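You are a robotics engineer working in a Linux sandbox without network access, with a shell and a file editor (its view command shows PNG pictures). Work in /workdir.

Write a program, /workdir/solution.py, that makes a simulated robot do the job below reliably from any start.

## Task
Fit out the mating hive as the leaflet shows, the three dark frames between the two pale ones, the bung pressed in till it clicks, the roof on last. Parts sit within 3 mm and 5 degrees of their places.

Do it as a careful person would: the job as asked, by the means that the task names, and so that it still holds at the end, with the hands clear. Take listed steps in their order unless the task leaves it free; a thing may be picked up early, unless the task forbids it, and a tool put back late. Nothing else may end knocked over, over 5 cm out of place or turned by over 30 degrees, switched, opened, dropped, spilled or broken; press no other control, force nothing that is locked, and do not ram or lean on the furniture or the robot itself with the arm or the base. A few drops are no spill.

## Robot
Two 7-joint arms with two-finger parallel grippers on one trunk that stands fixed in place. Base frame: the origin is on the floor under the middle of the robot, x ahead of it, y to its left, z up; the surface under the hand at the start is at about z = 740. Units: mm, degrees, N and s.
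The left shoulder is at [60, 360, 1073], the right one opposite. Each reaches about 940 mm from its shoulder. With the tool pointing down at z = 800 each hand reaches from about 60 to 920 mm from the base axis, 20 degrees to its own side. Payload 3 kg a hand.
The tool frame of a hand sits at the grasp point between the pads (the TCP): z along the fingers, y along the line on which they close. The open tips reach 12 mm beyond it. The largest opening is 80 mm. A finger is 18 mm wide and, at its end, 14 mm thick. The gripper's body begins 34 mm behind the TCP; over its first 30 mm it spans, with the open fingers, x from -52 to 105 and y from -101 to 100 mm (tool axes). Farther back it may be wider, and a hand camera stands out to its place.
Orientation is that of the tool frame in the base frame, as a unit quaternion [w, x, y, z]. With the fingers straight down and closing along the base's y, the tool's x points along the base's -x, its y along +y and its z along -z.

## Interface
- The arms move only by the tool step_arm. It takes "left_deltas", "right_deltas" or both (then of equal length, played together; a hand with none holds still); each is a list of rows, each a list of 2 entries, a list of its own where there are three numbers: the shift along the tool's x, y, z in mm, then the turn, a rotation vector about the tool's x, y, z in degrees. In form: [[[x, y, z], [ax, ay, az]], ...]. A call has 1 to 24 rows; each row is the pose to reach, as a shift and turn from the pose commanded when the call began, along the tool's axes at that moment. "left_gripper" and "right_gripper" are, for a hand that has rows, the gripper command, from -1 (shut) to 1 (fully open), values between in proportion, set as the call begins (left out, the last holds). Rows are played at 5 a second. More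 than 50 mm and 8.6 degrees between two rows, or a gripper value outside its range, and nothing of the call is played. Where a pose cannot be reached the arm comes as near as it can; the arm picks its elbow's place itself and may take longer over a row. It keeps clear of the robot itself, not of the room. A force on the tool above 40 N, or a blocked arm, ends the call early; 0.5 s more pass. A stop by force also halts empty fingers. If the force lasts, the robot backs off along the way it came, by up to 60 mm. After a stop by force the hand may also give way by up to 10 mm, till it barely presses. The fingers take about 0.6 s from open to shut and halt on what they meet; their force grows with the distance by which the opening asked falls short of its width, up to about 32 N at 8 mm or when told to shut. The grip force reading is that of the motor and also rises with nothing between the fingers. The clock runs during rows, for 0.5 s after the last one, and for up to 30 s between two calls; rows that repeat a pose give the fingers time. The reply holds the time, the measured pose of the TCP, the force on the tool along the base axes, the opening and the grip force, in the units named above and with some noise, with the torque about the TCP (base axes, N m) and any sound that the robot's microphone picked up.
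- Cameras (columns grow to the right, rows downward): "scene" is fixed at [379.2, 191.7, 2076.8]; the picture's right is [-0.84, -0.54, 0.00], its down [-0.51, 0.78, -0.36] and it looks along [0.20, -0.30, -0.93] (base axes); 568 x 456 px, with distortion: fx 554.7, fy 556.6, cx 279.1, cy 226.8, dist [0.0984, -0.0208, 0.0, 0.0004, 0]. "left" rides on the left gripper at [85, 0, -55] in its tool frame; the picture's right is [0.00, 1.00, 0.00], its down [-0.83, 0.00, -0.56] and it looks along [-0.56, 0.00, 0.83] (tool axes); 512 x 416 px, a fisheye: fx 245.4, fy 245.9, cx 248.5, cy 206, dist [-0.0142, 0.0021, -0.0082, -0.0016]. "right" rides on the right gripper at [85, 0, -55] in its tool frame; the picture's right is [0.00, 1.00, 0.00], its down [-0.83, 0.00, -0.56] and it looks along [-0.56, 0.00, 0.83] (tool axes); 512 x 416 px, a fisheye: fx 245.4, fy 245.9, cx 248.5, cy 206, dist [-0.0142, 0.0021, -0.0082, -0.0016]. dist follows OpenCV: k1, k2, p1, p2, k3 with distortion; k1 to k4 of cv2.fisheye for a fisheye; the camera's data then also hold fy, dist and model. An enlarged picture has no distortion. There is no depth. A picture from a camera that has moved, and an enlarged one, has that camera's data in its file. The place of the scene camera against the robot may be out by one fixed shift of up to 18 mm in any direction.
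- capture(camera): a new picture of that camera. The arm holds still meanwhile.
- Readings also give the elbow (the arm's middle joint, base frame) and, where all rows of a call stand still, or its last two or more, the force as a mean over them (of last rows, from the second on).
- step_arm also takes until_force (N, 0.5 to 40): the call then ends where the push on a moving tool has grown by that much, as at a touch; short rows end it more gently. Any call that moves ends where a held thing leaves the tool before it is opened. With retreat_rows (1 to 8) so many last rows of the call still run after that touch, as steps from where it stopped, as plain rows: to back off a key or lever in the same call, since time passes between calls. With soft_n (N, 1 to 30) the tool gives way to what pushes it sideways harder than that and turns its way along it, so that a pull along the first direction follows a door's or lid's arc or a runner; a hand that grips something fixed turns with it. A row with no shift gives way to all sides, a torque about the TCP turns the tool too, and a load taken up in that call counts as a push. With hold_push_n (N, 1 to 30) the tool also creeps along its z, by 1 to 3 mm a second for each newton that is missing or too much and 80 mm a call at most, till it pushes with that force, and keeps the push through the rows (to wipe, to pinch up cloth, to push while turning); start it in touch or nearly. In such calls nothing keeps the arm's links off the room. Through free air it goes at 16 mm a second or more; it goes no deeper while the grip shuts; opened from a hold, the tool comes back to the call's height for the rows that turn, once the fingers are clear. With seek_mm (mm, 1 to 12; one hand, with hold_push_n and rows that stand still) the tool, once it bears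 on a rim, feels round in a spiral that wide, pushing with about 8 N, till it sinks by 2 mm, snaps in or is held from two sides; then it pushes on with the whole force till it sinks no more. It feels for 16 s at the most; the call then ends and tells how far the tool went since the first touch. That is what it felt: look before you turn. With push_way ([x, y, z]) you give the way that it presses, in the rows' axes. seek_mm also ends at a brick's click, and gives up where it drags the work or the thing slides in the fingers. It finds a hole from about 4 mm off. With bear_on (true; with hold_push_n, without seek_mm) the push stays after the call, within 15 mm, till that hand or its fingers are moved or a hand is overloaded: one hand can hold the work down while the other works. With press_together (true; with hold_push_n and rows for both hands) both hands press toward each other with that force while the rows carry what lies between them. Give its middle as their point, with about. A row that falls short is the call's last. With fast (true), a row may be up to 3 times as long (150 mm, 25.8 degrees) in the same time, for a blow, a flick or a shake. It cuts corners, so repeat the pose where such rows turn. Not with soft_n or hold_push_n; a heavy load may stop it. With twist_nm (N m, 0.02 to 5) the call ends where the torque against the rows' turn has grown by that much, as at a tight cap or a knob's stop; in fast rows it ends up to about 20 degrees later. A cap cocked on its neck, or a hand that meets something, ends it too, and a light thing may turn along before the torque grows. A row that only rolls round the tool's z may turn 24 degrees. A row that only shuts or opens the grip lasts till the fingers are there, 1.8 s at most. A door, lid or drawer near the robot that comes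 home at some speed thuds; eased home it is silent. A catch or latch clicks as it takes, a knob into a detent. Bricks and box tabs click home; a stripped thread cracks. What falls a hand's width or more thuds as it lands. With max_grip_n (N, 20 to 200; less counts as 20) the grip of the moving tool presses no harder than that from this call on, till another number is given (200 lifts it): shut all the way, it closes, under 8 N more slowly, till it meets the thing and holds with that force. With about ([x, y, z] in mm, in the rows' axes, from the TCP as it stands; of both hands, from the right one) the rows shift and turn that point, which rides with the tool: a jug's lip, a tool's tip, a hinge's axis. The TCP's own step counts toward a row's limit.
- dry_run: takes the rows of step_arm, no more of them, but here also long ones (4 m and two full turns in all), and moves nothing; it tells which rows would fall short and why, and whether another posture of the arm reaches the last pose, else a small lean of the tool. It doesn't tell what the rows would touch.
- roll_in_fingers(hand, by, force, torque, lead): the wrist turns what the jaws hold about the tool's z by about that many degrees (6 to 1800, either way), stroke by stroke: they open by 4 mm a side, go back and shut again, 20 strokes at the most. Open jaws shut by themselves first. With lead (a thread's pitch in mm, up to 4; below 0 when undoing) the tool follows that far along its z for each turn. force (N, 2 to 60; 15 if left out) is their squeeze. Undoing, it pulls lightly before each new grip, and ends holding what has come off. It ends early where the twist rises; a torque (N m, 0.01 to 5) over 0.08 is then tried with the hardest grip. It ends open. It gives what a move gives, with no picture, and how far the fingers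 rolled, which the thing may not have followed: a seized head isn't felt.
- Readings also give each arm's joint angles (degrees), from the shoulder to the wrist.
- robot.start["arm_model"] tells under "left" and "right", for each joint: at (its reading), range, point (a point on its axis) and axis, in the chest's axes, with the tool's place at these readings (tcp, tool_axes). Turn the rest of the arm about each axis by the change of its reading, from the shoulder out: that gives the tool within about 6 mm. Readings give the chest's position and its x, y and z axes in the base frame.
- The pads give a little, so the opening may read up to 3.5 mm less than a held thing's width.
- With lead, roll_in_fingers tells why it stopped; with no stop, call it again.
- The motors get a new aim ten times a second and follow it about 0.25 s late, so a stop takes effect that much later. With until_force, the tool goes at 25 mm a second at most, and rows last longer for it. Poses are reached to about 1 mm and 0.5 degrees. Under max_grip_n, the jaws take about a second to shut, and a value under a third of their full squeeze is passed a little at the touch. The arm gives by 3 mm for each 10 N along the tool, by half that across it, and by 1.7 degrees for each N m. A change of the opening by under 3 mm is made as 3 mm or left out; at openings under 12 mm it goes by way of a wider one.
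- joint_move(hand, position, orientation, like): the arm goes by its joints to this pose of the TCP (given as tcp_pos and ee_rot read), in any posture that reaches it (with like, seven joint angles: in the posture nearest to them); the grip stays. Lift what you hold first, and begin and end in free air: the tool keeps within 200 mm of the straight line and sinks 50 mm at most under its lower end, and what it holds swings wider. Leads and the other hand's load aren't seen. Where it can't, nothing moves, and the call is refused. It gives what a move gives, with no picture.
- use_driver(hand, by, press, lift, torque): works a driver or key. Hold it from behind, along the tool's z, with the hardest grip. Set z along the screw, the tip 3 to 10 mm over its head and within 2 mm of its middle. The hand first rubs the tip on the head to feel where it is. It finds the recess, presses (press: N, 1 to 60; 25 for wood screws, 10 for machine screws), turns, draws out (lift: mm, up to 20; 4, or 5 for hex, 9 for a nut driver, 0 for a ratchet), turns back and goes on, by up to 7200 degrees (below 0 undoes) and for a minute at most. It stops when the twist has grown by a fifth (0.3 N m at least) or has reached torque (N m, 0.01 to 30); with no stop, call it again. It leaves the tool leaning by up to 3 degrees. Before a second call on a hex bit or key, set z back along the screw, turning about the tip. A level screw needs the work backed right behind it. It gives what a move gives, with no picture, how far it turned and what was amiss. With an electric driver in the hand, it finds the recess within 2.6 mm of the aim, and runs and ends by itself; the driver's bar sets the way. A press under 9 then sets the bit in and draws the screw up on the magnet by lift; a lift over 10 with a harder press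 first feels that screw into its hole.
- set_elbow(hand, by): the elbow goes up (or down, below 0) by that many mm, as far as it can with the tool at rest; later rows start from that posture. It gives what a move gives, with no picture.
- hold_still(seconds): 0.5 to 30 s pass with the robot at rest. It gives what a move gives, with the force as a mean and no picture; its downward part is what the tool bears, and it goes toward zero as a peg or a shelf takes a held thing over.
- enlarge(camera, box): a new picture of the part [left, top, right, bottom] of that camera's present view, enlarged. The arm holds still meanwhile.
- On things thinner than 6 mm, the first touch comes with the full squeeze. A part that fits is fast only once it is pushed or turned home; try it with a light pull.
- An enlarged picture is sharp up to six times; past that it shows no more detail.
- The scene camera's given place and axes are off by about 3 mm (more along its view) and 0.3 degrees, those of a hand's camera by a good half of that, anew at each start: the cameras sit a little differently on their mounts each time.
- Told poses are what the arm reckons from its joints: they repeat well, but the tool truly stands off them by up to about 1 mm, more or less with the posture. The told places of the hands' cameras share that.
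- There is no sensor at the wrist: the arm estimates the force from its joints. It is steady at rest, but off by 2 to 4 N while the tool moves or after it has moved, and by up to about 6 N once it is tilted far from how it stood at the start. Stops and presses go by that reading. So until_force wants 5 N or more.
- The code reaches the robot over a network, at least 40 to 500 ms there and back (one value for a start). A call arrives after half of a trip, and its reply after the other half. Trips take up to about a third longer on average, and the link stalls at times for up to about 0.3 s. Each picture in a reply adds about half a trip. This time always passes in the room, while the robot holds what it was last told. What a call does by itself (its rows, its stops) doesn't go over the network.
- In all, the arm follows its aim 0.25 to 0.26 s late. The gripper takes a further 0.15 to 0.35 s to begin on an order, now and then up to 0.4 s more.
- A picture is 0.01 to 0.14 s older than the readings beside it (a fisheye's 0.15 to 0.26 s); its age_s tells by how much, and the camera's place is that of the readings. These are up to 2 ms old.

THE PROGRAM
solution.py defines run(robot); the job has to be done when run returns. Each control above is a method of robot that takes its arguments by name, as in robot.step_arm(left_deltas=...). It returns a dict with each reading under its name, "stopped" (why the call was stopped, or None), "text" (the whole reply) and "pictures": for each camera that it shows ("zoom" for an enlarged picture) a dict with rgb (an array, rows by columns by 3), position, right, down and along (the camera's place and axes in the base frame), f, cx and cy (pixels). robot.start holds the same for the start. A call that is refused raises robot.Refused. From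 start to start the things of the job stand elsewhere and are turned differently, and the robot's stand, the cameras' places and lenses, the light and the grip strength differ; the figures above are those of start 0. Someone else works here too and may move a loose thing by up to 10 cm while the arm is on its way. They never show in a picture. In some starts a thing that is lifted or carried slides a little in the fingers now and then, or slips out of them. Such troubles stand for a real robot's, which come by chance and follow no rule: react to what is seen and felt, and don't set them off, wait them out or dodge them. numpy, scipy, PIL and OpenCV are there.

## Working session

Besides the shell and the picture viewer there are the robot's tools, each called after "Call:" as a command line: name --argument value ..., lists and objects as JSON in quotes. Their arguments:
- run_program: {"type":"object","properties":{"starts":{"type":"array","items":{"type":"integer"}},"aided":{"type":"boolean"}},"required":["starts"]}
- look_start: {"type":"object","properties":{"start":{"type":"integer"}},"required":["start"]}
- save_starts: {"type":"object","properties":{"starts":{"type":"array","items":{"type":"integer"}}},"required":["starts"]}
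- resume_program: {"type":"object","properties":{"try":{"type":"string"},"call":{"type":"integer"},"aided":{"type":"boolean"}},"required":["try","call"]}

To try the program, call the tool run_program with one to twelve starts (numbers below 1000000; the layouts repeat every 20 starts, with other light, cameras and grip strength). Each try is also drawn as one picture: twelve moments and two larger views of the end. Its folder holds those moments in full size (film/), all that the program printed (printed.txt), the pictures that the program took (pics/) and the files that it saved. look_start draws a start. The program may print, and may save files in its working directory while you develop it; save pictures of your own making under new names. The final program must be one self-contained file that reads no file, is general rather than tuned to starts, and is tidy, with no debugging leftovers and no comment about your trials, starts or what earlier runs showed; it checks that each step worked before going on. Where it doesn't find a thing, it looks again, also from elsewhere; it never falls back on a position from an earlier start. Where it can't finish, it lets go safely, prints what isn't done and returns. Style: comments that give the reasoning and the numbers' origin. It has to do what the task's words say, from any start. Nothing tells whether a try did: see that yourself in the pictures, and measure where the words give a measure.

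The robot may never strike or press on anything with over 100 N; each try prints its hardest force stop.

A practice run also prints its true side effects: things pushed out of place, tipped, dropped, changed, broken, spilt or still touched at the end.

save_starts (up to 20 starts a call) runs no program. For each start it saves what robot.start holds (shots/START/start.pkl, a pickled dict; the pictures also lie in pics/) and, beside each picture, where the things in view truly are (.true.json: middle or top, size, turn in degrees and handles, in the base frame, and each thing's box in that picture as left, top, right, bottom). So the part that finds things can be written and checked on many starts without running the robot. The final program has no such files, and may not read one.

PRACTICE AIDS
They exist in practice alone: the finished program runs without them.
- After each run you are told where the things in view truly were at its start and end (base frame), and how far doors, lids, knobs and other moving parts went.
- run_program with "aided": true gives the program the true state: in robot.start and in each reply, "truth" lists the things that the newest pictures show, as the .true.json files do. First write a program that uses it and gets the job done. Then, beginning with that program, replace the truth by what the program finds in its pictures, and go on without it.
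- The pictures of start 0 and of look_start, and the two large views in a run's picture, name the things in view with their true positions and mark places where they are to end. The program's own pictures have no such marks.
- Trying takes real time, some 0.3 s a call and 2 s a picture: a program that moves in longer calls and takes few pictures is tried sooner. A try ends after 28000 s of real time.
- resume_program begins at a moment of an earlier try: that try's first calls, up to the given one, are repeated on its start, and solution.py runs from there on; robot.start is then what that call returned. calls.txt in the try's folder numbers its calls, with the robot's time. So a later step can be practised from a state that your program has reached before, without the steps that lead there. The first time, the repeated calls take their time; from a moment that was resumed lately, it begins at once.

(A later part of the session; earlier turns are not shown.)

```bash
cd /workdir; cat src/e_scene.py src/f_plan.py
```

```text
# ---------------------------------------------------------------- what is where

ROOM = np.array([box((150, 1150), 900, (TABLE - 50, TABLE)), box((0, 1150), (WALL, 900), (TABLE, 2000))])  # bench, wall
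KIT = {HIVE: 1, BOARD: 1, ROOF: 1, FEEDER: 1, EXCLUDER: 1, BUNG: 1, DARK: 3, PALE: 2}
# The share of its edges that must show: to prove that a part is there, and to bear out what is known already.
PLAIN, FAINT = 0.45, 0.25


class Rider:
    """Has a pose that goes along with its anchor (a hand or a part), if it has one."""

    def __init__(self, anchor, local):
        self.anchor, self.local = anchor, local

    @property
    def pose(self):
        return self.anchor.pose @ self.local if self.anchor else self.local


class Place(Rider):
    """Where a part is to go. mouth: as in Shape, 0 on the open bench. press: how far below the
    seat the tool is aimed, so that the part is sure to bear on it."""

    def __init__(self, anchor, local, mouth=0.0, press=1.5):
        super().__init__(anchor, local)
        self.mouth, self.press = mouth, press

    def moved(self, by):
        return Place(self.anchor, self.local @ by, self.mouth, self.press)

    def seat(self, part):
        """Of the ways round in which the part fits here, the one nearest to how it is."""
        return min((self.pose @ at(yaw=t) for t in part.shape.turns), key=lambda p: apart(p, part.pose)[1])


class Part(Rider):
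    """A thing and where it is believed to be. home: where it last stood as it should. penalty: what
    speaks against grips that failed. blind: a tool pose from which it has just shown too little of itself."""

    def __init__(self, shape, pose):
        super().__init__(None, pose)
        self.shape, self.home, self.penalty, self.blind = shape, None, collections.Counter(), None

    def put(self, pose):
        self.local = inv(self.anchor.pose) @ pose if self.anchor else pose

    def attach(self, anchor):
        pose, self.anchor = self.pose, anchor
        self.put(pose)

    def upright(self):
        return tilt(self.pose) < 3

    def corners(self):
        return apply(self.pose, self.shape.corners)

    def middle(self):
        return (self.pose @ self.shape.middle)[:3, 3]

    def peak(self):
        return (self.pose @ at(z=self.shape.height))[:3, 3]

    def base(self):
        return self.anchor.base() if isinstance(self.anchor, Part) else self


class Scene:
    """The things on the bench, and how pictures correct what is believed of them."""

    def __init__(self):
        self.parts = []

    def every(self, *shapes):
        return [p for p in self.parts if p.shape in shapes]

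    def missing(self):
        return [shape for shape, count in KIT.items() if len(self.every(shape)) < count]

    def riders(self, part):
        return [p for p in self.parts if p is not part and p.base() is part]

    def neighbours(self, part):
        """What stands in the holder within two slots of the part."""
        return [p for p in self.every(*RACKED)
                if p is not part and not p.anchor and np.linalg.norm(p.middle() - part.middle()) < 110]

    def bulk(self, *but):
        return np.concatenate([ROOM] + [p.pose @ p.shape.boxes for p in self.parts if p not in but])

    def top(self, *but):
        """A height that clears everything but the leaflet."""
        return max([TABLE + RIM] + [p.corners()[:, 2].max() for p in self.parts
                                    if p not in but and p.shape is not LEAFLET]) + 22

    def blockers(self, view, *but):
        return np.concatenate([view.hands] + [p.pose @ p.shape.screens for p in self.parts if p not in but])

    def sight(self, view, part):
        """The part's shape with what rides on it, and whatever else may hide it."""
        riders = self.riders(part)
        shape = part.shape.loaded([inv(part.pose) @ p.pose @ p.shape.screens for p in riders])
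        return shape, self.blockers(view, part, *riders)

    def vacant(self, shape, pose, *but):
        """Whether a shape can be there without standing inside something else."""
        return gap(pose @ shape.boxes, self.bulk(*but, *self.every(LEAFLET, RACK))) > -5

    def settle(self, part):
        """A single picture tells height and tilt poorly, but a loose part has to rest on the bench
        or the holder: it gets the height that is near, and no tilt if it has hardly any."""
        lowest = min(part.corners(), key=lambda corner: corner[2])
        floors = [0]
        for rack in self.every(RACK):
            if np.all(np.abs(apply(inv(rack.pose), lowest[None])[0, :2]) < RACK.corners[-1, :2]):
                floors = [RACK_FLOOR, RACK.height]
        floor = TABLE + min(floors, key=lambda z: abs(TABLE + z - lowest[2]))
        if not part.anchor and abs(floor - lowest[2]) < 7:
            upright = at(*part.peak()[:2], floor, heading(part.pose))
            part.put(upright if part.upright() else at(z=floor - lowest[2]) @ part.pose)

    # ------------------------------------------------------------ the first look

    def discover(self, views):
        """Adds what is still missing of the kit, from the best sightings."""
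        for shape in self.missing():
            floor = TABLE + RACK_FLOOR * (shape in RACKED)
            sightings = [s for view in views for s in view.find(shape, floor, self.blockers(view), KIT[shape] + 3)]
            for _, pose in sorted(sightings, key=lambda s: -s[0]):
                if shape in self.missing() and self.vacant(shape, pose):
                    self.parts.append(Part(shape, pose))
        if not self.missing():
            racked = [p.pose for p in self.every(*RACKED)]
            self.parts.append(Part(RACK, at(*np.mean(racked, axis=0)[:2, 3], TABLE, heading(racked[-1]))))

    def discover_leaflet(self, views):
        """The leaflet stands at the back and faces the robot."""
        pose = at(900, -100, TABLE, -90)
        for spans, counts in (((500, 200, 40), (51, 21, 9)), ((20, 20, 8), (11, 11, 9))):
            poses = pose @ np.array([at(x, y, 0, yaw) for x, y, yaw in lattice(spans, counts)])
            score = sum(view.tint_score(LEAFLET, poses) for view in views)
            pose = poses[score.argmax()]
        if score.max() > 0.15:
            self.parts.append(Part(LEAFLET, pose))
            for view in views:
                self.fit(view, self.parts[-1], [[(15, 15, 0, 0, 0, 3)]], (10, 10, 1, 0.3, 0.3, 3))

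    # ------------------------------------------------------------ a part that is about where it was

    def fit(self, view, part, chains, sigmas, least=PLAIN):
        """Corrects a part's pose from a picture; False if it isn't about where it was. A chain is
        a run of searches; the chains compete, unless one leaves no doubt."""
        shape, blockers = self.sight(view, part)
        pivot = part.anchor.pose if isinstance(part.anchor, Hand) else at(*part.peak())
        best = (-np.inf, 0.0, None)
        for chain in chains:
            pose = part.pose
            for spans in chain:
                pose = view.search(shape, pose, pivot, spans, blockers)
            pose, support, evidence = refine([(view, blockers)], shape, pose, part.pose, pivot, sigmas)
            best = max(best, (support * max(evidence, 1), support, pose), key=lambda b: b[0])
            if best[1] > 0.8:
                break
        if best[1] >= least:
            part.put(best[2])
        return best[1] >= least

    def fit_loose(self, view, part, least):
        self.settle(part)
        turn = 0 if part.shape is BUNG else 2
        return self.fit(view, part, [[(5, 5, 0, 0, 0, turn)], []], (4, 4, 1, 0.25, 0.25, 3), least)

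    def trim(self, view, part):
        self.fit(view, part, [[], [(2, 2, 0, 0, 0, 0)]], (1.5, 1.5, 1, 0.25, 0.25, 0.5), least=0.6)

    def fit_held(self, view, part, across=0):
        """A held part can shift and turn between the pads, but hardly out of their plane; to the
        other hand's camera, with its own errors, it may seem a few millimetres `across` it."""
        near, far, sideways = (3 + across, across, 3, 0, 2, 0), (12, across, 12, 0, 12, 0), (0, 1.2, 0, 1.5, 0, 1.5)
        chains = [[near, sideways], [], [sideways, near], [far, sideways]]
        sigmas = (4, 0.5 + across, 4, 1, 4, 0.7)
        return (self.fit(view, part, chains, sigmas)
                or self.fit(view, part, [[(0, 0, 0, 0, 50, 0), far, sideways]], sigmas)
                or self.fit(view, part, [[]], sigmas, FAINT))  # short edges in poor light

    def fit_seated(self, view, part, place):
        """Whether the part is in its place. Riding on a ledge or a rim lifts it by 6 mm or more."""
        seat = place.seat(part)
        part.put(seat)
        seen = self.fit(view, part, [[(2, 2, 8, 0, 0, 0)], []], (2, 2, 5, 1.5, 1, 2))
        top = at(z=part.shape.height)
        off = np.abs(six_of(inv(seat @ top) @ part.pose @ top))
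        part.put(seat)
        return seen and np.hypot(*off[:2]) < 2.5 and off[2] < min(0.4 * place.mouth, 4) and off[3:].max() < 3

    def refind(self, view, part):
        """Looks for a standing part as far round its old place as someone may have moved it."""
        shape, blockers = self.sight(view, part)
        sightings = [(merit, pose) for merit, pose in view.find(shape, part.pose[2, 3], blockers, 6)
                     if apart(pose, part.pose)[0] < 160 and self.vacant(part.shape, pose, part, *self.riders(part))]
        if sightings:
            part.put(max(sightings, key=lambda s: s[0])[1])
        return bool(sightings)

    # ------------------------------------------------------------ a part that may lie anyhow

    def silhouettes(self, views, part):
        alike = [one for p in self.parts if p is not part and p.shape.tint and stain(np.array(p.shape.tint), part.shape) > 0.3
                 for one in p.pose @ p.shape.boxes]
        return [Silhouette(view, part.shape, self.blockers(view, part), alike) for view in views]

    def glimpse(self, views, part, near):
        """About where the part's middle is, as a list that may be empty. The leaflet's drawings have its hue too."""
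        taboo = grown([p.pose @ p.shape.boxes for p in self.every(LEAFLET)], 25)
        return blob(self.silhouettes(views, part), part.shape, near, taboo)

    def choose(self, views, part, guesses):
        """Fits each guess to all the views and keeps that with the most edge to show for it; where
        a part looks the same turned over, the more upright one wins. The views disagree by about a
        millimetre and the arm may block one, so each judges the fit on its own, and the median counts."""
        sights = [(view, self.sight(view, part)[1]) for view in views]
        shape, best = self.sight(views[0], part)[0], (0, None)
        shape.rimmed = True
        loose = (5, 5, 0.3, 0.3, 0.3, 8) if part.shape is BUNG else (5, 5, 5, 5, 5, 5)  # its guesses are all at rest
        for pose in guesses:
            for _ in range(2):
                pivot = at(*(pose @ shape.middle)[:3, 3])
                pose, support, _ = refine(sights, shape, pose, pose, pivot, loose)
            if support > 0.2:
                fits = [refine([sight], shape, pose, pose, pivot, (1, 1, 1, 0.1, 0.1, 0.1))[1:] for sight in sights]
                support, evidence = np.median(fits, axis=0)
                merit = (support > 0.5) * support * evidence * (1 - tilt(pose) / 1500)
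                best = max(best, (merit, pose), key=lambda b: b[0])
        if best[0] > 0:
            part.put(best[1])
        return best[0] > 0

    def guesses(self, views, part, middle):
        """Poses to start fitting from: those that fill the silhouettes, the old ones and upright ones."""
        shape, blockers = self.sight(views[-1], part)
        if part.shape is BUNG:  # its silhouette is much the same from all sides, but it can lie in few ways
            floor = max(0, ground(middle, self.bulk(part)) - TABLE)
            for angle in BUNG.lies:
                for yaw in range(0, 360, 20 if angle % 180 else 360):
                    yield at(*middle[:2], floor, yaw) @ shape.lying(angle)
        else:
            for pose in tumble(self.silhouettes(views, part), shape, middle):
                yield from turned_over(shape, pose)
        for pose in (part.pose, (part.home or part).pose):
            yield views[-1].search(shape, pose, at(*pose[:3, 3]), (12, 12, 8, 0, 0, 0), blockers)
        yield from (pose for _, pose in views[-1].find(shape, TABLE, blockers, 2))

    def recognise(self, views, part, middle):
        """Finds the part round that middle, at any tilt; False if it isn't there."""
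        part.attach(None)
        if not self.choose(views, part, list(self.guesses(views, part, middle))):
            return False
        if part.shape is BUNG:
            yaw = np.degrees(np.arctan2(part.pose[0, 2], -part.pose[1, 2]))
            part.put(at(*part.middle(), yaw) @ roll(BUNG.comes_to(tilt(part.pose))) @ inv(BUNG.middle))
        if part.shape is EXCLUDER:  # its outline is a square, but a short fall doesn't turn it on its side
            part.put(min(turned_over(EXCLUDER, part.pose), key=tilt))
        self.settle(part)
        for hive in self.every(HIVE):
            if part is not hive and np.all(np.abs(apply(inv(hive.pose), part.middle()[None])[0, :2]) < (136, 74)):
                part.attach(hive)
        for other in self.neighbours(part):  # what it fell on may have tipped in its slot
            self.choose(views, other, [other.pose @ pitch(angle) for angle in both(4, 8, 12)])
            self.settle(other)
        return True


# ---------------------------------------------------------------- choosing a grip

STEEP = 180 - 56  # the tool's least tilt; further over, the wrist comes down to the bench


class Grip:
    """One way to take a hold. Leaning about the line of closing adds reach and leaves the part as
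    it is. Rolling about the rib adds a little more; the part swings square as it is lifted."""

    def __init__(self, hand, hold, turn, lean, slide, depth, swing):
        self.hand, self.hold = hand, hold
        self.side, self.posture = (hand, turn), (hand, hold, turn, lean, swing)
        cos, sin = np.cos(np.radians(lean)), abs(np.sin(np.radians(lean)))
        rise = 12 * cos + 9 * sin - depth  # depth is that of the tip's lower corner
        self.tool = hold.pose @ at(x=slide, z=rise, yaw=turn) @ pitch(180 - lean)  # in the part's frame, once it is held
        self.approach = around(hold.pose @ at(z=-hold.swing), (0, 0, 0, swing, 0, 0)) @ self.tool
        self.opening = min(80, hold.opening + 2 * hold.swing * abs(np.sin(np.radians(swing))))
        self.stroke = (depth + 3) / cos + 0.4 * abs(swing)  # from where the fingertips are just clear of the rib
        self.cost = (hold.cost + 0.3 * abs(lean) + 0.01 * lean ** 2 + 0.5 * min(abs(slide), 30)
                     + 0.3 * (hold.depth - depth) ** 2 + (20 + 2 * abs(swing) if swing else 0))


class Planner:
    """Weighs grips and stopovers by reach and by room for the hand."""

    def __init__(self, scene, hands):
        self.scene, self.hands = scene, hands

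    @functools.cache
    def grips(self, *holds):
        return sorted((Grip(hand, hold, *choice) for hold in holds for hand in self.hands for choice in hold.choices),
                      key=lambda grip: grip.cost)

    def cost_at(self, hand, opening, tool, part, pose):
        """What speaks against having the tool so on the part where it has that pose."""
        tool = pose @ tool
        if tilt(tool) < STEEP:
            return np.inf
        slack = min(hand.slack(tool), hand.slack(tool @ at(z=-100)) + 20)
        lifted = hand.slack(at(z=TABLE + RIM + 22 - min(pose[2, 3], TABLE + RIM)) @ tool)
        # What stands free on the bench may be drawn in a little on its way up.
        if slack < 0 or lifted < (-20 if pose[2, 3] < TABLE + 5 else 0):
            return np.inf
        boxes = hand_boxes(opening)
        wrist = at(*apply(inv(tool), hand.wrist(tool)[None])[0]) @ box(48, 48, 48)
        boxes = tool @ np.concatenate([grown(boxes[:6], 2.5), boxes[6:], at(z=-50) @ boxes[:6], [wrist]])
        jaws = tool @ box(9, opening / 2 + 1, (-6, 12))  # nothing else may be caught between them
        room = min(gap(np.concatenate([boxes, [jaws]]), self.scene.bulk(part), 1.5), gap(boxes, pose @ part.shape.boxes, 1.5))
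        if room < 0.3:
            return np.inf
        return (0.4 * max(0.0, 40 - min(slack, lifted)) + max(0.0, -lifted) + 2 * (1.5 - room)
                + 0.02 * abs(hand.twist(tool) - 45 * hand.sign))

    def take_cost(self, grip, part, pose):
        return (grip.cost + part.penalty[grip.side] + part.penalty[grip.posture]
                + self.cost_at(grip.hand, grip.opening, grip.approach, part, pose))

    def put_cost(self, grip, part, place):
        """Of the ways round in which the part fits the place, the best, as (cost, place)."""
        turned = [place.moved(at(yaw=t)) for t in part.shape.turns]
        return min(((self.cost_at(grip.hand, grip.hold.release, grip.tool, part, p.pose)
                     + 0.02 * apart(part.pose, p.pose)[1], p) for p in turned), key=lambda c: c[0])

    def holds(self, part, pose):
        return [*part.shape.holds, *(part.shape.spares if tilt(pose) > 3 or part.penalty else ())]

    def plan(self, part, place, holds=None, start=None):
        """The best (cost, grip) that serves both where the part is and at the place."""
        start, best = part.pose if start is None else start, (np.inf, None)
        for grip in self.grips(*(holds or self.holds(part, start))):
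            if grip.cost >= best[0]:
                break
            cost = self.take_cost(grip, part, start)
            if cost < best[0]:
                best = min(best, (cost + self.put_cost(grip, part, place)[0], grip), key=lambda c: c[0])
        return best

    def spots(self, part, rest):
        """Free places where the part can be put down at that roll, each with the pose in which it
        will come to lie there. A roll of None stands for its slot in the holder."""
        if rest is None:
            others = self.scene.bulk(part, *self.scene.every(RACK))[1:]
            if part.home and all(gap(at(z=z) @ part.home.pose @ part.shape.boxes, others) > 1 for z in (0, 80)):
                yield part.home, part.home.pose
            return
        others = self.scene.bulk(part)[1:]
        before, after = part.shape.lying(rest), part.shape.lying(part.shape.comes_to(rest))
        for x, y, yaw in itertools.product((500, 440, 380), both(100, 200, 300), (0, 90, 45, 135, 180, 270)):
            spot = at(x, y, 0, yaw)
            if gap(spot @ before @ part.shape.boxes, others, 70) >= 70:
                yield Place(None, spot @ before), spot @ after

    def stopover(self, part, place, start=None, grips=None):
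        """A (grip, spot) to put the part down, as upright as can be, where other grips take it on
        toward the place. Looking ahead from a `start`, only more upright spots count."""
        pose = part.pose if start is None else start
        if not grips:
            costs = [(self.take_cost(grip, part, pose), grip) for grip in self.grips(*part.shape.holds, *part.shape.spares)]
            grips = [grip for cost, grip in sorted(costs, key=lambda c: c[0]) if cost < np.inf]
        rests = [rest for rest in part.shape.rests if rest < tilt(pose) + (20 if start is None else -20)]
        for rest in [None] * (part.shape in RACKED) + rests:
            suited = [g for g in grips if max(tilt(roll(rest or 0) @ at(yaw=t) @ g.tool) for t in part.shape.turns) > STEEP]
            for spot, after in self.spots(part, rest) if suited else ():
                grip = next((g for g in suited[:12] if self.put_cost(g, part, spot)[0] < 15), None)
                if grip and (not place or self.leads_on(part, place, after, 200 if spot.mouth else 30)):
                    return grip, spot
        return None, None

    def leads_on(self, part, place, start, dearest):
        if tilt(start) < 3:
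            return self.plan(part, place, start=start)[0] < dearest
        return bool(self.stopover(part, None, start)[0])

    def way_out(self, part):
        """The fewest steps of 25 mm over free bench to where some grip can take the part."""
        def room(shift):
            return gap(at(*shift) @ part.pose @ part.shape.boxes, others, 4)

        grips = [g for g in self.grips(*self.holds(part, part.pose)) if tilt(part.pose @ g.approach) > STEEP][:60]
        others, ways = self.scene.bulk(part)[1:], [[(0, 0, 0)]]
        seen, least = {(0, 0, 0)}, room((0, 0, 0))
        for way in ways if grips else ():
            if way[1:] and any(self.take_cost(grip, part, at(*way[-1]) @ part.pose) < grip.cost + 15 for grip in grips):
                return np.array(way)
            for step in sorted(itertools.product((0, -25, 25), (0, -25, 25), [0]), key=np.linalg.norm):
                shift = tuple(np.add(way[-1], step))
                if shift not in seen and 380 < part.middle()[0] + shift[0] < 950 and len(way) < 16 and room(shift) >= least:
                    ways.append(way + [shift])
                seen.add(shift)
        raise Trouble(f"no grip can take the {part.shape.name} as it lies")

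    def drag(self, part):
        """For a part that no grip can take: a (grip, shifts) by which shut fingertips press on it
        and draw it along. A leaning plate is drawn up about its foot till it is nearly upright,
        where it slides back into its slot; anything else goes toward where there is room."""
        pose, shape = part.pose, part.shape
        if shape in RACKED and tilt(pose) < 50:
            half = np.copysign(shape.corners[:, 0].max(), pose[2, 0])
            foot, edge = apply(pose, np.array([(-half, 0, 0), (half, 0, shape.height)]))
            yaw = heading(pose) + 180 * (half < 0)
            angles = np.linspace(0, np.degrees(np.arcsin(abs(pose[2, 0]))) - 4, 5)
            shifts = apply(around(at(*foot, yaw), np.outer(angles, (0, 0, 0, 0, 1, 0))), edge[None])[:, 0] - edge
            # The tips overlap the edge by only 5 mm, which keeps them off what the plate leans on.
            touches = [at(*edge, yaw) @ at(x=9, yaw=90)]
        else:
            middle = part.middle()
            touches = [at(*middle[:2], ground(middle, pose @ shape.boxes), yaw) for yaw in range(0, 180, 20)]
            shifts = 1.25 * self.way_out(part)[:5]  # the fingertips creep by a fifth of the way
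        grips = self.grips(*(Hold(inv(pose) @ touch, 0, 0, 0, -8) for touch in touches))
        for count in (5, 3, 2):
            costs = [sum(self.take_cost(grip, part, at(*s) @ pose) for s in shifts[:count]) for grip in grips]
            if min(costs) < np.inf:
                return grips[np.argmin(costs)], shifts[:count]
        raise Trouble(f"can't get at the {shape.name}")
```

```bash
cd /workdir; cat src/g_job.py; cat dev/build.sh dev/drop.sh dev/x4.py; cat dev/debug.py
```

```text
# ---------------------------------------------------------------- the job

# Places (left, right) from which the hand cameras see the bench between them.
VANTAGES = [((525, 110), (525, -400)), ((400, -30), (400, -540)), ((600, 330), (600, -190))]
PATCHES = np.array([(x, y, TABLE) for x in (480, 780) for y in (0, 330, -330, -620)])  # to search in turn
PARKS = {'left': (390, 470), 'right': (300, -620)}
PRESS = 30.0  # N: the most that a push fit takes
# Offsets (x, y, yaw) for successive tries at a narrow place, the first ones less than its play.
NUDGES = [(0, 0, 0), (0, 0, 0), (0.7, 0, 0), (-0.7, 0, 0), (0, 1, 0), (0, -1, 0), (0, 0, 0.5), (0, 0, -0.5),
          (1.8, 0, 0), (-1.8, 0, 0)]
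TRIES = 14  # carries and mishaps for one part; turning a fallen one over takes up to four carries


class Job:
    def __init__(self, robot):
        self.hands = left, right = Hand(robot, 'left'), Hand(robot, 'right')
        left.other, right.other = right, left
        self.scene = Scene()
        self.planner = Planner(self.scene, self.hands)
        self.to_do = ['queen excluder', 'feeder'] + ['pale frame'] * 2 + ['dark frame'] * 3 + ['crown board', 'bung', 'roof']

    # ------------------------------------------------------------ getting about

    def travel(self, hand, goal, opening=None):
        """Up, across and down; across bends toward the shoulder as far as the leaflet needs."""
        if np.all(np.less(apart(hand.aim, goal), 1)) and opening is None:
            return
        if not hand.held and tilt(goal) > 180 - 20:
            hand.unwind()
        boxes = hand_boxes(max(hand.width, opening or 0))
        if hand.held:
            boxes = np.concatenate([boxes, hand.held.local @ hand.held.shape.boxes])
        obstacles = self.scene.bulk(hand.held)
        level = self.scene.top(hand.held) + max(p[2, 3] - apply(p @ boxes, CORNERS)[..., 2].min()
                                                for p in [hand.aim] + hand.between(hand.aim, goal, 35))

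        def room(stops):
            return round(min(gap(p @ boxes, obstacles, 15) for a, b in zip(stops, stops[1:]) for p in hand.between(a, b, 35)))

        raised = [at(z=max(0.0, level - p[2, 3])) @ p for p in (hand.aim, goal)]
        up, over = map(hand.reachable, raised)
        way = max([[up, over]] + [[up, hand.nearer(up, by), hand.nearer(over, by), over] for by in (70, 160)], key=room)
        if level > hand.aim[2, 3] + 1:
            hand.move(raised[0], step=25)
        hand.sweep(*way[1:], goal, opening=opening)

    def park(self, hand):
        """Back and to its own side, where the other arm never comes."""
        self.travel(hand, at(*PARKS[hand.side], TABLE + 460) @ DOWN)

    def watch(self, hand, place):
        """Takes a hand to where its camera sees the place from the side, at about 45 degrees,
        and where it is still clear of the other hand at work there."""
        x, y = place.pose[:2, 3]
        away = np.degrees(np.arctan2(PARKS[hand.side][1] - y, PARKS[hand.side][0] - x))
        goal = hand.reachable(at(x, y, TABLE + 400, away) @ at(x=340, yaw=180) @ pitch(180 - 15))
        if apart(hand.aim, goal)[0] > 20:
            self.travel(hand, goal, opening=80)

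    def peer(self, point, yaw):
        """Takes the nearer hand to where its camera looks down at the point from that side."""
        hand = min(self.hands, key=lambda h: np.linalg.norm(h.shoulder - point))
        self.park(hand.other)
        goal = at(*point[:2], TABLE + 380, hand.bearing(at(*point)) + yaw) @ at(x=-125) @ DOWN
        self.travel(hand, at(y=min(0, WALL - 160 - goal[1, 3])) @ goal, opening=80)
        return hand

    # ------------------------------------------------------------ finding things

    def survey(self):
        """Looks over the bench, from other places too, until the whole kit is known."""
        for vantage in VANTAGES:
            order = sorted(zip(self.hands, vantage), key=lambda hv: hv[0].sign * (hv[0].pose[1, 3] - hv[1][1]))
            for hand, (x, y) in order:  # the hand that goes outward goes first
                self.travel(hand, at(x, y, TABLE + 500) @ DOWN, opening=80)
            far, near = zip(*(hand.calibrate() for hand in self.hands))
            if not self.scene.every(LEAFLET):
                self.scene.discover_leaflet(far)
            self.scene.discover(near)
            if not self.scene.missing():
                return
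        raise Stuck('not found: ' + ', '.join(shape.name for shape in self.scene.missing()))

    def locate(self, hand, part, view=None):
        """Measures a loose part afresh; True if that makes the hand start over, because the part
        has been moved since it was last seen."""
        was, here = part.pose, hand.aim
        if part.blind is not None and apart(here, part.blind)[0] < 10:
            part.blind = None
            self.scene.fit_loose(view or hand.look(part.corners()), part, FAINT)
            return False
        if self.scene.fit_loose(view or hand.look(part.corners()), part, PLAIN):
            return False
        for rise in (0, 100, 100) if part.upright() and not part.anchor else ():
            if rise:
                self.travel(hand, hand.nearer(at(z=rise) @ hand.aim, 50))
            if self.scene.refind(hand.look(), part):
                moved = apart(was, part.pose)[0] > 5
                part.blind = here if rise and not moved else None
                return moved or rise > 0
        raise Trouble(f'lost sight of the {part.shape.name}', part)

    def seek(self, part):
        """Finds a part that may have fallen: two wide pictures tell about where, three close ones how."""
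        expected = np.r_[part.middle()[:2], TABLE + part.shape.middle[2, 3]]
        room = (40 + np.hypot(part.shape.radius, part.shape.height / 2)) * 0.7 * CORNERS
        for near, turn in [(expected, 0), (expected, 30), *((patch, 0) for patch in PATCHES), (expected, -30)]:
            middles = self.scene.glimpse([self.peer(near, turn + yaw).look() for yaw in (-50, 50)], part, near)
            for middle in middles + [expected] * (near is expected):
                views = [self.peer(middle, turn + yaw).look(middle + room) for yaw in (50, -50, 0)]
                if self.scene.recognise(views, part, middle):
                    return
        raise Stuck(f"can't find the {part.shape.name}")

    def sits(self, hand, part, place):
        """Measures the part against the hive, in one picture."""
        hive = place.anchor.base()
        view = hand.look(np.concatenate([part.corners(), hive.corners()]))
        part.attach(place.anchor)
        if part.shape is not ROOF:  # which leaves too little of the hive to see
            self.locate(hand, hive, view)
        return self.scene.fit_seated(view, part, place)

    # ------------------------------------------------------------ taking and setting down

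    def take(self, part, grip):
        """Looks from afar and from close by, then pinches. False if the part had been moved."""
        hand, hold = grip.hand, grip.hold
        self.travel(hand, part.pose @ grip.approach @ at(z=-100), opening=grip.opening)
        if self.locate(hand, part):
            return False
        hand.move(part.pose @ grip.approach @ at(z=-grip.stroke - 19), step=20)
        if self.locate(hand, part):
            return False
        goal = part.pose @ grip.approach
        hand.ease(inv(grip.approach) @ hold.pose, part.pose @ hold.pose, -np.outer(grip.stroke + np.array([5, 0]), goal[:3, 2]))
        if hand.push(grip.stroke * goal[:3, 2], 2.5) and apart(hand.pose, goal)[0] > 4:
            raise Trouble(f'the fingers met something at the {part.shape.name}')
        hand.open(0)
        if not hold.width - 4 < hand.width < hold.width + 2 + 0.5 * (grip.opening - hold.opening):
            hand.open(grip.opening)
            raise Trouble(f'missed the {part.shape.name}')
        if part.upright() and not part.anchor:
            part.home = Place(None, part.pose, (RACK.height - RACK_FLOOR) * (part.pose[2, 3] > TABLE + 5))
        hand.held, hand.grip, part.anchor, part.local = part, grip, hand, inv(grip.tool)
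        lift = UP - goal[2, 1] * goal[:3, 1]  # in the pads' plane, which is the way out of a slot
        hand.move(at(*(22 * lift / np.linalg.norm(lift))) @ hand.aim, step=5)
        return True

    def align(self, hand, place, close=False):
        """One picture gives the held part and its place, so the camera's own errors cancel.
        True if the place has been moved. A close picture may show little, so it only trims."""
        part, anchor, eye = hand.held, place.anchor, hand
        if part.shape is ROOF and anchor:  # it fills the picture of the hand that holds it
            eye = hand.other
            self.watch(eye, place)
        view = eye.look(np.concatenate([part.corners(), (anchor.base() if anchor else part).corners()]))
        if not self.scene.fit_held(view, part, 0 if eye is hand else 4) and anchor and not close:
            raise Trouble(f"can't see how the {part.shape.name} is held")
        if anchor and close:
            self.scene.trim(view, anchor.base())
        elif anchor and self.locate(eye, anchor.base(), view):
            return True
        if anchor and anchor.anchor:
            self.scene.trim(view, anchor)
        return False

    def enter(self, hand, place):
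        """Feels the held part down through the mouth to its seat; False if it comes to bear too high."""
        part, clicks = hand.held, hand.clicks

        def height():
            return part.pose[2, 3] - place.pose[2, 3]

        hand.ease(part.local, place.pose, np.outer(place.mouth + np.array([4, 2.5, 1.5]), UP))
        if part.shape is BUNG:
            for by in (place.mouth + 14, 4):  # the arm gives by 3 mm for each 10 N
                if hand.clicks == clicks:
                    hand.push(-by * UP, 1, PRESS)
            hand.move(hand.pose)
            return hand.clicks > clicks or height() < 1
        if place.mouth > 15 and not hand.push(-10 * UP, 1):
            hand.push((4 - height()) * UP, 4)
        if height() < 18:
            hand.push(-(height() + place.press) * UP, 1)
        return height() < (2.3 if place.anchor else 6)

    def set_down(self, hand, place, low=False):
        """low: the part stays in the hive on its way."""
        part = hand.held

        def tool(height):
            return at(z=height) @ place.pose @ inv(part.local)

        if part.shape is ROOF and place.anchor:
            self.watch(hand.other, place)
            self.locate(hand.other, place.anchor)
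        for x, y, yaw in NUDGES:
            place = self.planner.put_cost(hand.grip, part, place)[1]
            clear = self.scene.top(part) - apply(place.pose, part.shape.corners)[:, 2].min()
            if not low:
                self.travel(hand, tool(clear))
                if self.align(hand, place):
                    continue
            if not place.mouth:
                hand.move(tool(clear))
                if not hand.push((12 - clear) * UP, 4):
                    hand.push(-24 * UP, 1)
                return self.release(hand)
            if hand.play(hand.route([tool(place.mouth + 5)] * 2, 4), until_force=GUARD):
                low = False  # it has shifted in the fingers, which takes a look from above
                continue
            self.align(hand, place, close=True)
            if self.enter(hand, place.moved(at(x, y, 0, yaw))):
                return self.release(hand, place.anchor)
            hand.move(at(z=place.mouth + 5 + place.pose[2, 3] - part.pose[2, 3]) @ hand.aim, step=6)
        raise Trouble(f"the {part.shape.name} won't go in")

    def release(self, hand, anchor=None):
        hand.let_go().attach(anchor)
        hand.open(hand.grip.hold.release)
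        hand.withdraw()

    def drag(self, part):
        grip, shifts = self.planner.drag(part)
        hand = grip.hand
        self.park(hand.other)
        self.travel(hand, at(z=10) @ part.pose @ grip.tool, opening=0)
        if hand.push(-30 * UP, 1):
            start = at(z=-2.5) @ hand.aim  # the arm's give makes about 7 N of that
            hand.play(hand.route([at(*shift) @ start for shift in shifts], 4), until_force=15)
        hand.move(at(z=25) @ hand.aim, step=5)
        self.seek(part)

    # ------------------------------------------------------------ one part after the other

    def carry(self, part, place, hop=False):
        """Takes the part to the place, or as far toward it as one grip can. Returns the hand if it got there."""
        while True:
            grip, goal = self.planner.plan(part, place, [FINGERTIP_HOLD] * hop)[1], place
            if not grip:
                grip, goal = self.planner.stopover(part, place)
            if not grip:  # it has fallen, or a neighbour that leans is in the way
                return self.drag(max([part, *self.scene.neighbours(part)], key=lambda p: tilt(p.pose)))
            self.park(grip.hand.other)
            ends = [part.pose @ grip.approach, self.planner.put_cost(grip, part, goal)[1].pose @ grip.tool]
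            if min(map(tilt, ends)) > 180 - 25 or grip.hand.can_go(*(at(z=z) @ end for end in ends for z in (100, 0))):
                break
            part.penalty[grip.posture] = np.inf
        try:
            if not self.take(part, grip):
                return None
            self.set_down(grip.hand, goal, hop and goal is place)
        except Trouble:
            part.penalty[grip.side] += 5  # another hand or side also brings another view
            raise
        if tilt(goal.pose) > 3:
            self.seek(part)
        return grip.hand if goal is place else None

    def advance(self, part, place, via):
        """One step with the part; True once it is seen to sit in its place."""
        if apart(place.seat(part), part.pose)[0] < 15:
            if any(self.sits(self.peer(place.pose[:3, 3], yaw), part, place) for yaw in (0, 50, -50)):
                return True
            self.seek(part)
        if via and not (part.anchor and part.upright()):
            self.carry(part, via)
            return False
        over = Place(place.anchor, place.local @ at(z=FINGERTIP_GAP), place.mouth, 0)
        hand = self.carry(part, over if via else place, hop=bool(via))
        if hand and part.shape is ROOF:
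            self.park(hand)
            hand = hand.other
        return bool(hand) and self.sits(hand, part, place)

    def clear_hands(self):
        """After a trouble: what is held is put down where it is safe, and low hands draw back."""
        for hand in self.hands:
            if hand.held:
                spot = self.planner.stopover(hand.held, None, grips=[hand.grip])[1]
                if not spot:
                    raise Trouble(f'no room to put the {hand.held.shape.name} down')
                self.set_down(hand, spot)
            elif hand.pose[2, 3] < self.scene.top() + 12:
                hand.withdraw()

    def install(self, part, place, via=None):
        """via: a notch from which the part is to hop to its place."""
        lost = []
        for _ in range(TRIES):
            try:
                while lost:
                    self.clear_hands()
                    self.seek(lost[-1])
                    lost.pop()
                if self.advance(part, place, via):
                    self.to_do.remove(part.shape.name)
                    return
            except Trouble as trouble:
                print('Trying again:', trouble.args[0])
                lost = list(dict.fromkeys([part, *trouble.args[1:], *lost]))
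        raise Stuck(f'gave up on the {part.shape.name}')

    def work(self):
        """The leaflet's steps in their order."""
        self.survey()
        (hive,), (excluder,), (feeder,), (board,), (bung,), (roof,), pales, darks = (
            self.scene.every(shape) for shape in (HIVE, EXCLUDER, FEEDER, BOARD, BUNG, ROOF, PALE, DARK))
        self.install(excluder, Place(hive, at(SLOT, 0, FLOOR), EXCLUDER.mouth))
        self.install(feeder, Place(hive, at(90.9, 0, FLOOR), FEEDER.mouth))
        notches = [Place(hive, at(x, 0, 32), PALE.mouth) for x in NOTCHES]
        for part, end in zip(pales, (0, 4)):
            via = min((1, 2, 3), key=lambda k: min(self.planner.plan(part, notches[k])[0], 999) + abs(k - end))
            self.install(part, notches[end], notches[via])
        costs = {(part, k): min(self.planner.plan(part, notches[k])[0], 999) for part in darks for k in (1, 2, 3)}
        order = min(itertools.permutations(darks), key=lambda o: sum(costs[part, k] for k, part in enumerate(o, 1)))
        for part, notch in zip(order, notches[1:]):
            self.install(part, notch)
        self.install(board, Place(hive, at(z=LEDGE), BOARD.mouth))
        self.install(bung, Place(board, at(z=1), BUNG.mouth))
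        self.install(roof, Place(hive, at(z=ROOF_SEAT), ROOF.mouth, 3))

    def finish(self):
        """Leaves both hands empty and clear; what can't be put anywhere better is lowered where it is."""
        with contextlib.suppress(Trouble):
            self.clear_hands()
        for hand in self.hands:
            with contextlib.suppress(Trouble):
                if hand.held:
                    hand.push(-300 * UP, 2)
                    self.release(hand)
                self.park(hand)


def run(robot):
    job = Job(robot)
    try:
        job.work()
    except (Trouble, Stuck) as error:
        print(f'Stopped: {error.args[0]}. Not fitted: {", ".join(job.to_do)}.')
    finally:
        job.finish()
#!/bin/bash
cd /workdir; cat src/[a-y]_*.py > main.py
if [ "$1" = debug ]; then cat main.py dev/debug.py > solution.py; fi
if [ "$1" = final ]; then cp main.py solution.py; fi
#!/bin/bash
cd /workdir; dev/build.sh; (cat main.py dev/debug.py; echo "$1"; cat dev/x4.py) > solution.py

# practice: let parts fall on purpose, to exercise the recovery
_take0 = Job.take; _cnt = collections.Counter()
def _take(self, part, grip):
    if not part.upright(): _cnt[part] = 9
    r = _take0(self, part, grip)
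    if r and _cnt[part] < _N and part.shape.name in _DROP:
        _cnt[part] += 1; hand = grip.hand; rng = _S['rng']
        hand.move(hand.reachable(at(z=self.scene.top(part) - part.pose[2, 3]) @ hand.aim))
        d = np.r_[rng.normal(0, 3, 2), 0, rng.normal(0, 3, 3)] * rng.choice(_AMP)
        hand.move(hand.aim @ motion(d)); hand.let_go(); hand.open(grip.opening + 10)
        raise Trouble('TEST DROP')
    if r: _cnt[part] = 9
    return r
Job.take = _take
_inst0 = Job.install
def _inst(self, part, place, via=None):
    if part.shape.name not in _DROP and part.shape.name not in _KEEP: return
    try:
        _inst0(self, part, place, via)
    except (Trouble, Stuck) as t:
        print('FAILED', t.args[0]); self.finish()
Job.install = _inst
_drag0 = Job.drag
def _drag(self, part):
    print('DRAG', part.shape.name); return _drag0(self, part)
Job.drag = _drag
_print1 = print
def print(*a, **k):
    if 'file' not in k and a[-1] == 'TEST DROP': return _log('PRINT', *a)
    _print1(*a, **k)
_run1 = run
def run(robot):
    _S['rng'] = np.random.default_rng(int(robot.start['pictures']['scene']['rgb'][100:103, 100:103].sum()))
    _run1(robot)


# ======================= practice-only logging =======================
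import time as _time, traceback as _tb, pickle as _pk
np.set_printoptions(precision=2, suppress=True, linewidth=220)
_L = open('log.txt', 'w'); _S = {'n': 0, 'calls': 0, 'views': [], 'truth': None, 'job': None}
def _log(*a):
    print('[%3d]' % _S['calls'], *a, file=_L, flush=True)
_print = print
def print(*a, **k):
    if 'file' in k: return _print(*a, **k)
    _print('[%d]' % _S['calls'], *a); _log('PRINT', *a)
def _flush(keep=4):
    while len(_S['views']) > keep:
        v = _S['views'].pop(0); im = v.raw.copy()
        for uv, o in v.marks:
            for u, e in zip(uv, o):
                cv2.circle(im, (int(round(u[0])), int(round(u[1]))), 0, (0, 255, 0) if abs(e) < .6 else (255, 255, 0) if abs(e) < 1.2 else (255, 0, 255), -1)
        cv2.imwrite('v%03d.jpg' % v.n, im[..., ::-1], [cv2.IMWRITE_JPEG_QUALITY, 92])
_vi = View.__init__; _VIEWS = {}
def _vinit(self, picture, camera, cast, hands):
    _flush(); _vi(self, picture, camera, cast, hands); self.raw = np.ascontiguousarray(picture['rgb']); self.marks = []; self.n = _S['calls']; _S['views'].append(self)
    _VIEWS[self.n] = dict(camera=camera, cast=cast, hands=hands, f=picture['f'], cx=picture['cx'], cy=picture['cy'], truth=_S['truth'])
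View.__init__ = _vinit
_rf = refine; _R = []
def refine(sights, shape, pose, expected, pivot, sigmas):
    r = _rf(sights, shape, pose, expected, pivot, sigmas); _R.append((sights, shape, expected, pivot, r)); del _R[:-80]
    return r
def _mark(view, shape, pose, bl):
    pts, n, *_ = view.outline(shape, pose, bl, 900)
    if len(pts):
        uv = view.project(apply(pose, pts)); view.marks.append((uv, view.edges_near(shape, uv, n, 2)))
def _rel(part):
    return 'rel ' + str(six_of(part.local)) if isinstance(part.anchor, Part) else ('at ' + str(six_of(part.pose)) if part.anchor is None else 'hand')
def _state(scene):
    return [(p.shape.name, p.pose, scene.parts.index(p.anchor) if isinstance(p.anchor, Part) else p.anchor and p.anchor.side, p.home and p.home.pose) for p in scene.parts]
_FITS = []
_fit = Scene.fit
def _jfit(self, view, part, chains, sigmas, *a, **k):
    _R.clear(); st = _state(self); ok = _fit(self, view, part, chains, sigmas, *a, **k)
    sights, shape, expected, pivot, r = max(_R, key=lambda e: e[4][1] * max(e[4][2], 1))
    _mark(view, shape, r[0], sights[0][1])
    _FITS.append(dict(kind='fit', n=view.n, part=self.parts.index(part), state=st, pivot=pivot, chains=chains, sigmas=sigmas, result=r))
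    _log('  fit', shape.name[:6], 'OK ' if ok else 'BAD', 'c%d sup %.2f ev %d' % (len(_R), *r[1:3]), 'd', six_of(inv(pivot) @ r[0] @ inv(expected) @ pivot), _rel(part))
    return ok
Scene.fit = _jfit
_ch = Scene.choose
def _choose(self, views, part, guesses):
    _R.clear(); ok = _ch(self, views, part, guesses)
    rs = sorted((e[4] for e in _R if len(e[0]) > 1), key=lambda r: -r[2])
    for v in views: _mark(v, _R[0][1], part.pose, self.sight(v, part)[1])
    _log('  choose', part.shape.name[:6], ok, 'tilt %.0f' % tilt(part.pose), 'middle', part.middle(), [(round(tilt(r[0])), round(float(r[1]), 2), round(r[2])) for r in rs[:4]])
    return ok
Scene.choose = _choose
_rc = Scene.recognise
def _recognise(self, views, part, middle):
    e = dict(kind='seek', ns=[v.n for v in views], part=self.parts.index(part), state=_state(self), middle=middle); _FITS.append(e)
    ok = _rc(self, views, part, middle); e['after'] = _state(self)
    _print('[%d] seek' % _S['calls'], part.shape.name, ok, 'tilt %.0f' % tilt(part.pose), part.middle().round())
    return ok
Scene.recognise = _recognise
_re = Scene.refind
def _refind(self, view, part):
    was = part.pose; ok = _re(self, view, part); print('refind', part.shape.name, ok, (part.pose - was)[:2, 3].round()); return ok
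Scene.refind = _refind
_cal = Hand.calibrate
def _calib(self):
    v = _cal(self); _log('calib', self.side, self.mount[:3, 3], 'sup %.2f' % _R[-1][4][1], self.cast); return v
Hand.calibrate = _calib
_play = Hand.play; _J = []
def _hplay(self, poses, opening=None, **o):
    try:
        return _play(self, poses, opening, **o)
    finally:
        e = six_of(inv(self.pose) @ poses[-1])
        _log('    ', self.side[0], 'n%d' % len(poses), 'p', np.round(self.pose[:3, 3], 1), 'err', e, 'F', np.round(_S['last'][self.side + '_ft_force']), 'w', self.width, _S.get('note', ''))
        _J.append((_S['calls'], self.side, list(self.joints), _S['last'][self.side + '_elbow']))
Hand.play = _hplay
def _desc(x):
    if isinstance(x, Part): return x.shape.name
    if isinstance(x, Hand): return x.side
    if isinstance(x, Grip): return '%s hold w%.0f turn %d lean %d roll %d cost %.0f %s' % (x.hand.side, x.hold.width, *x.posture[2:], x.cost, x.tool[:3, 3].round(1))
    if isinstance(x, Place): return '%s/%.0f' % (x.local[:3, 3].round(1), tilt(x.pose))
    return ''
def _wrap(name):
    f = getattr(Job, name)
    def g(self, *a, **k):
        _S['job'] = self
        _log(name.upper(), *map(_desc, a))
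        try:
            r = f(self, *a, **k)
        except Trouble as t:
            _log('TROUBLE in', name, t.args[0]); raise
        if name in ('sits', 'enter'):
            _log(name.upper(), '->', r)
            if not r: _print('[%d]' % _S['calls'], name, 'no')
        if name == 'survey':
            for p in self.scene.parts: _log('   ', p.shape.name, p.pose[:3, 3], round(heading(p.pose), 1))
        return r
    setattr(Job, name, g)
for _n in ('survey', 'take', 'set_down', 'sits', 'enter', 'clear_hands', 'install', 'seek', 'drag', 'finish'):
    if hasattr(Job, _n): _wrap(_n)
class _Robot:
    def __init__(self, r): self._r = r; self.start = r.start; self.Refused = r.Refused
    def __getattr__(self, name):
        f = getattr(self._r, name)
        def g(**k):
            r = f(**k); _S['calls'] += 1
            t = r.get('text', ''); note = ''
            if name == 'dry_run':
                _log('DRY', t[:200].replace('\n', ' ')); return r
            if r.get('stopped'): note += ' STOP: ' + str(r['stopped'])[11:17] + ('' if 'as much as was asked' in r['stopped'] else str(r['stopped'])[30:230])
            for key in ('out of reach', 'short'):
                if key in t: note += ' <%s>' % key
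            for l in t.split('\n'):
                if l.startswith('heard'): note += ' <%s>' % l
            _S['note'] = note
            if name == 'step_arm': _S['last'] = r
            if name == 'set_elbow': _log('ELBOW', _S['last']['left_elbow'], r['left_elbow'], _S['last']['left_joint angles'][:3], r['left_joint angles'][:3], r.get('stopped'))
            if name == 'joint_move': _print('[%d] unwind' % _S['calls']); _log('UNWIND', r.get('stopped'), t[:300].replace('\n', ' '))
            if name == 'enlarge': _S['truth'] = r.get('truth')
            if 'heard' in note: _log('HEARD', note)
            return r
        return g
_run = run
def run(robot):
    t0 = _time.process_time()
    try:
        _run(_Robot(robot))
    except Exception:
        _log(_tb.format_exc()); _print('EXC', _S['calls'], _tb.format_exc().strip().split('\n')[-1][:150])
    finally:
        _flush(0); _pk.dump((_VIEWS, _FITS), open('fits.pkl', 'wb')); _pk.dump(_J, open('joints.pkl', 'wb')); _log('cpu', _time.process_time() - t0)
```

```bash
cd /workdir; ls runs | tail -14; ls runs/039_start155 | head -80 | tr '\n' ' '; cat runs/039_start155/printed.txt | head -40; cat /tmp/tail.py; cat dev/rp2.py dev/r4.py
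```

```text
037_start149
037_start150
038_start146
038_start148
039_start151
039_start152
039_start153
039_start154
039_start155
039_start156
039_start157
039_start158
039_start159
039_start160
calls.txt film film.png fits.pkl joints.pkl log.txt pics printed.txt solution.py v003.jpg v004.jpg v005.jpg v006.jpg v013.jpg v015.jpg v025.jpg v027.jpg v029.jpg v031.jpg v033.jpg v035.jpg v037.jpg v047.jpg v049.jpg v051.jpg v053.jpg v055.jpg v057.jpg v059.jpg v061.jpg v063.jpg v065.jpg v067.jpg v069.jpg v071.jpg v073.jpg v075.jpg v077.jpg v079.jpg v081.jpg v083.jpg v085.jpg v087.jpg v089.jpg v091.jpg v093.jpg v095.jpg v097.jpg v099.jpg v101.jpg v103.jpg v105.jpg v107.jpg v109.jpg v111.jpg v113.jpg v115.jpg v117.jpg v119.jpg v121.jpg v123.jpg v125.jpg v127.jpg v129.jpg v131.jpg v133.jpg v135.jpg v137.jpg v139.jpg v141.jpg v143.jpg v145.jpg v147.jpg v149.jpg v151.jpg v153.jpg v155.jpg v157.jpg v159.jpg v161.jpg [21] Trying again: the queen excluder slipped out of the fingers
[33] seek queen excluder True tilt 0 [646. -10. 810.]
[43] Trying again: the queen excluder slipped out of the fingers
[55] seek queen excluder True tilt 71 [646. -64. 787.]
[55] Trying again: can't get at the queen excluder
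[65] seek queen excluder True tilt 70 [646. -64. 787.]
[65] Trying again: can't get at the queen excluder
[75] seek queen excluder True tilt 71 [646. -64. 787.]
[75] Trying again: can't get at the queen excluder
[85] seek queen excluder True tilt 70 [646. -64. 787.]
[85] Trying again: can't get at the queen excluder
[95] seek queen excluder True tilt 71 [646. -64. 787.]
[95] Trying again: can't get at the queen excluder
[105] seek queen excluder True tilt 71 [646. -64. 787.]
[105] Trying again: can't get at the queen excluder
[115] seek queen excluder True tilt 71 [646. -64. 787.]
[115] Trying again: can't get at the queen excluder
[125] seek queen excluder True tilt 70 [645. -64. 787.]
[125] Trying again: can't get at the queen excluder
[135] seek queen excluder True tilt 70 [646. -64. 788.]
[135] Trying again: can't get at the queen excluder
[145] seek queen excluder True tilt 70 [645. -64. 787.]
[145] Trying again: can't get at the queen excluder
[155] seek queen excluder True tilt 70 [646. -64. 787.]
[155] Trying again: can't get at the queen excluder
[165] seek queen excluder True tilt 70 [646. -64. 787.]
[165] Trying again: can't get at the queen excluder
[165] Stopped: gave up on the queen excluder. Not fitted: queen excluder, feeder, pale frame, pale frame, dark frame, dark frame, dark frame, crown board, bung, roof.


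def run(robot):
    robot.start.update(pictures={'scene': {'position': [296.0, -279.9, 1894.6], 'right': [0.3888, -0.9213, 0.0], 'down': [-0.9109, -0.3844, -0.1503], 'along': [0.1385, 0.0584, -0.9886], 'f': 371.3, 'cx': 279.1, 'cy': 226.8}, 'right': {'position': [464.6, -385.0, 1190.7], 'right': [-0.0008, 1.0, -0.0013], 'down': [0.8264, 0.0014, 0.5631], 'along': [0.5631, -0.0006, -0.8264], 'f': 245.4, 'cx': 248.5, 'cy': 206.0}, 'left': {'position': [549.5, 108.0, 1189.5], 'right': [0.001, 1.0, 0.0007], 'down': [0.8279, -0.0012, 0.5609], 'along': [0.5609, 0.0001, -0.8279], 'f': 245.4, 'cx': 248.5, 'cy': 206.0}}, arm_model={'left': {'point': [[60.0, 360.0, 0.0], [60.0, 360.0, 0.0], [122.9, 337.6, 308.9], [196.4, 304.5, 291.5], [554.3, 144.4, 268.4], [554.3, 144.4, 268.4], [634.4, 108.2, 161.2]]}, 'right': {'point': [[60.0, -360.0, 0.0], [60.0, -360.0, 0.0], [-6.4, -357.7, 308.9], [74.2, -361.9, 326.3], [462.4, -381.5, 270.0], [462.4, -381.5, 270.0], [550.4, -385.9, 163.1]]}})
    job = Job(robot); l, r = job.hands; E = []
    rd = Hand.read
    def read(self, reply):
        rd(self, reply)
        if self is l: E.append((np.round(reply['left_elbow']).astype(int).tolist(), np.round(self.joints).astype(int).tolist()))
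    Hand.read = read
    print(six_of(l.pose).round(), tilt(l.pose), l.joints)
    try: job.park(l); print(E)
    except Trouble as t: print(t, E)
from vis import *
import main,json,re,os
from PIL import Image
def load_run(run):
    V,F=pickle.load(open(f'/workdir/runs/{run}/fits.pkl','rb'));return V,F
def view(run,V,n):
    d=V[n];fs=sorted(glob.glob(f'/workdir/runs/{run}/pics/*_zoom.png'),key=lambda f:int(f.split('/')[-1].split('_')[0]));f=fs[sorted(V).index(n)]
    rgb=np.array(Image.open(f).convert('RGB'));k=min(1,float(os.environ.get('FMAX',1e9))/d['f'])
    if k<1: n=int(512*k);k=n/512;rgb=cv2.resize(rgb,(n,n),interpolation=cv2.INTER_AREA)
    return View(dict(rgb=rgb,f=d['f']*k,cx=(d['cx']+.5)*k-.5,cy=(d['cy']+.5)*k-.5),d['camera'],d['cast'],d['hands'])
class FH(Hand):
    def __init__(s,pose): s.pose=pose
def scene(e,key='state'):
    S=Scene();S.parts=[Part(BY[n],p) for n,p,a,h in e[key]]
    for q,(n,p,a,h) in zip(S.parts,e[key]):
        if h is not None: q.home=Place(None,h,14*(q.shape in RACKED))
    for _ in range(2):
      for q,(n,p,a,h) in zip(S.parts,e[key]):
        if isinstance(a,int): q.attach(S.parts[a])
        elif a and 'pivot' in e: q.attach(FH(e['pivot'] if S.parts.index(q)==e['part'] else q.pose))
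    return S,S.parts[e['part']]
from rp2 import *
run=sys.argv[1];V,F=load_run(run);j=mkjob(int(run.split('start')[1])%20)
for e in F:
    if e['kind']=='seek' and e['ns'][-1] in map(int,sys.argv[2:]):
        S,part=scene(e,'after');j.scene.parts=S.parts;t0=time.time()
        try: print(e['ns'][-1],part.middle(),j.planner.way_out(part)[:,:2].tolist() if tilt(part.pose)>50 else '');g,sh=j.planner.drag(part);print(gdesc(g),sh[-1],time.time()-t0)
        except Trouble as t: print(t)
```

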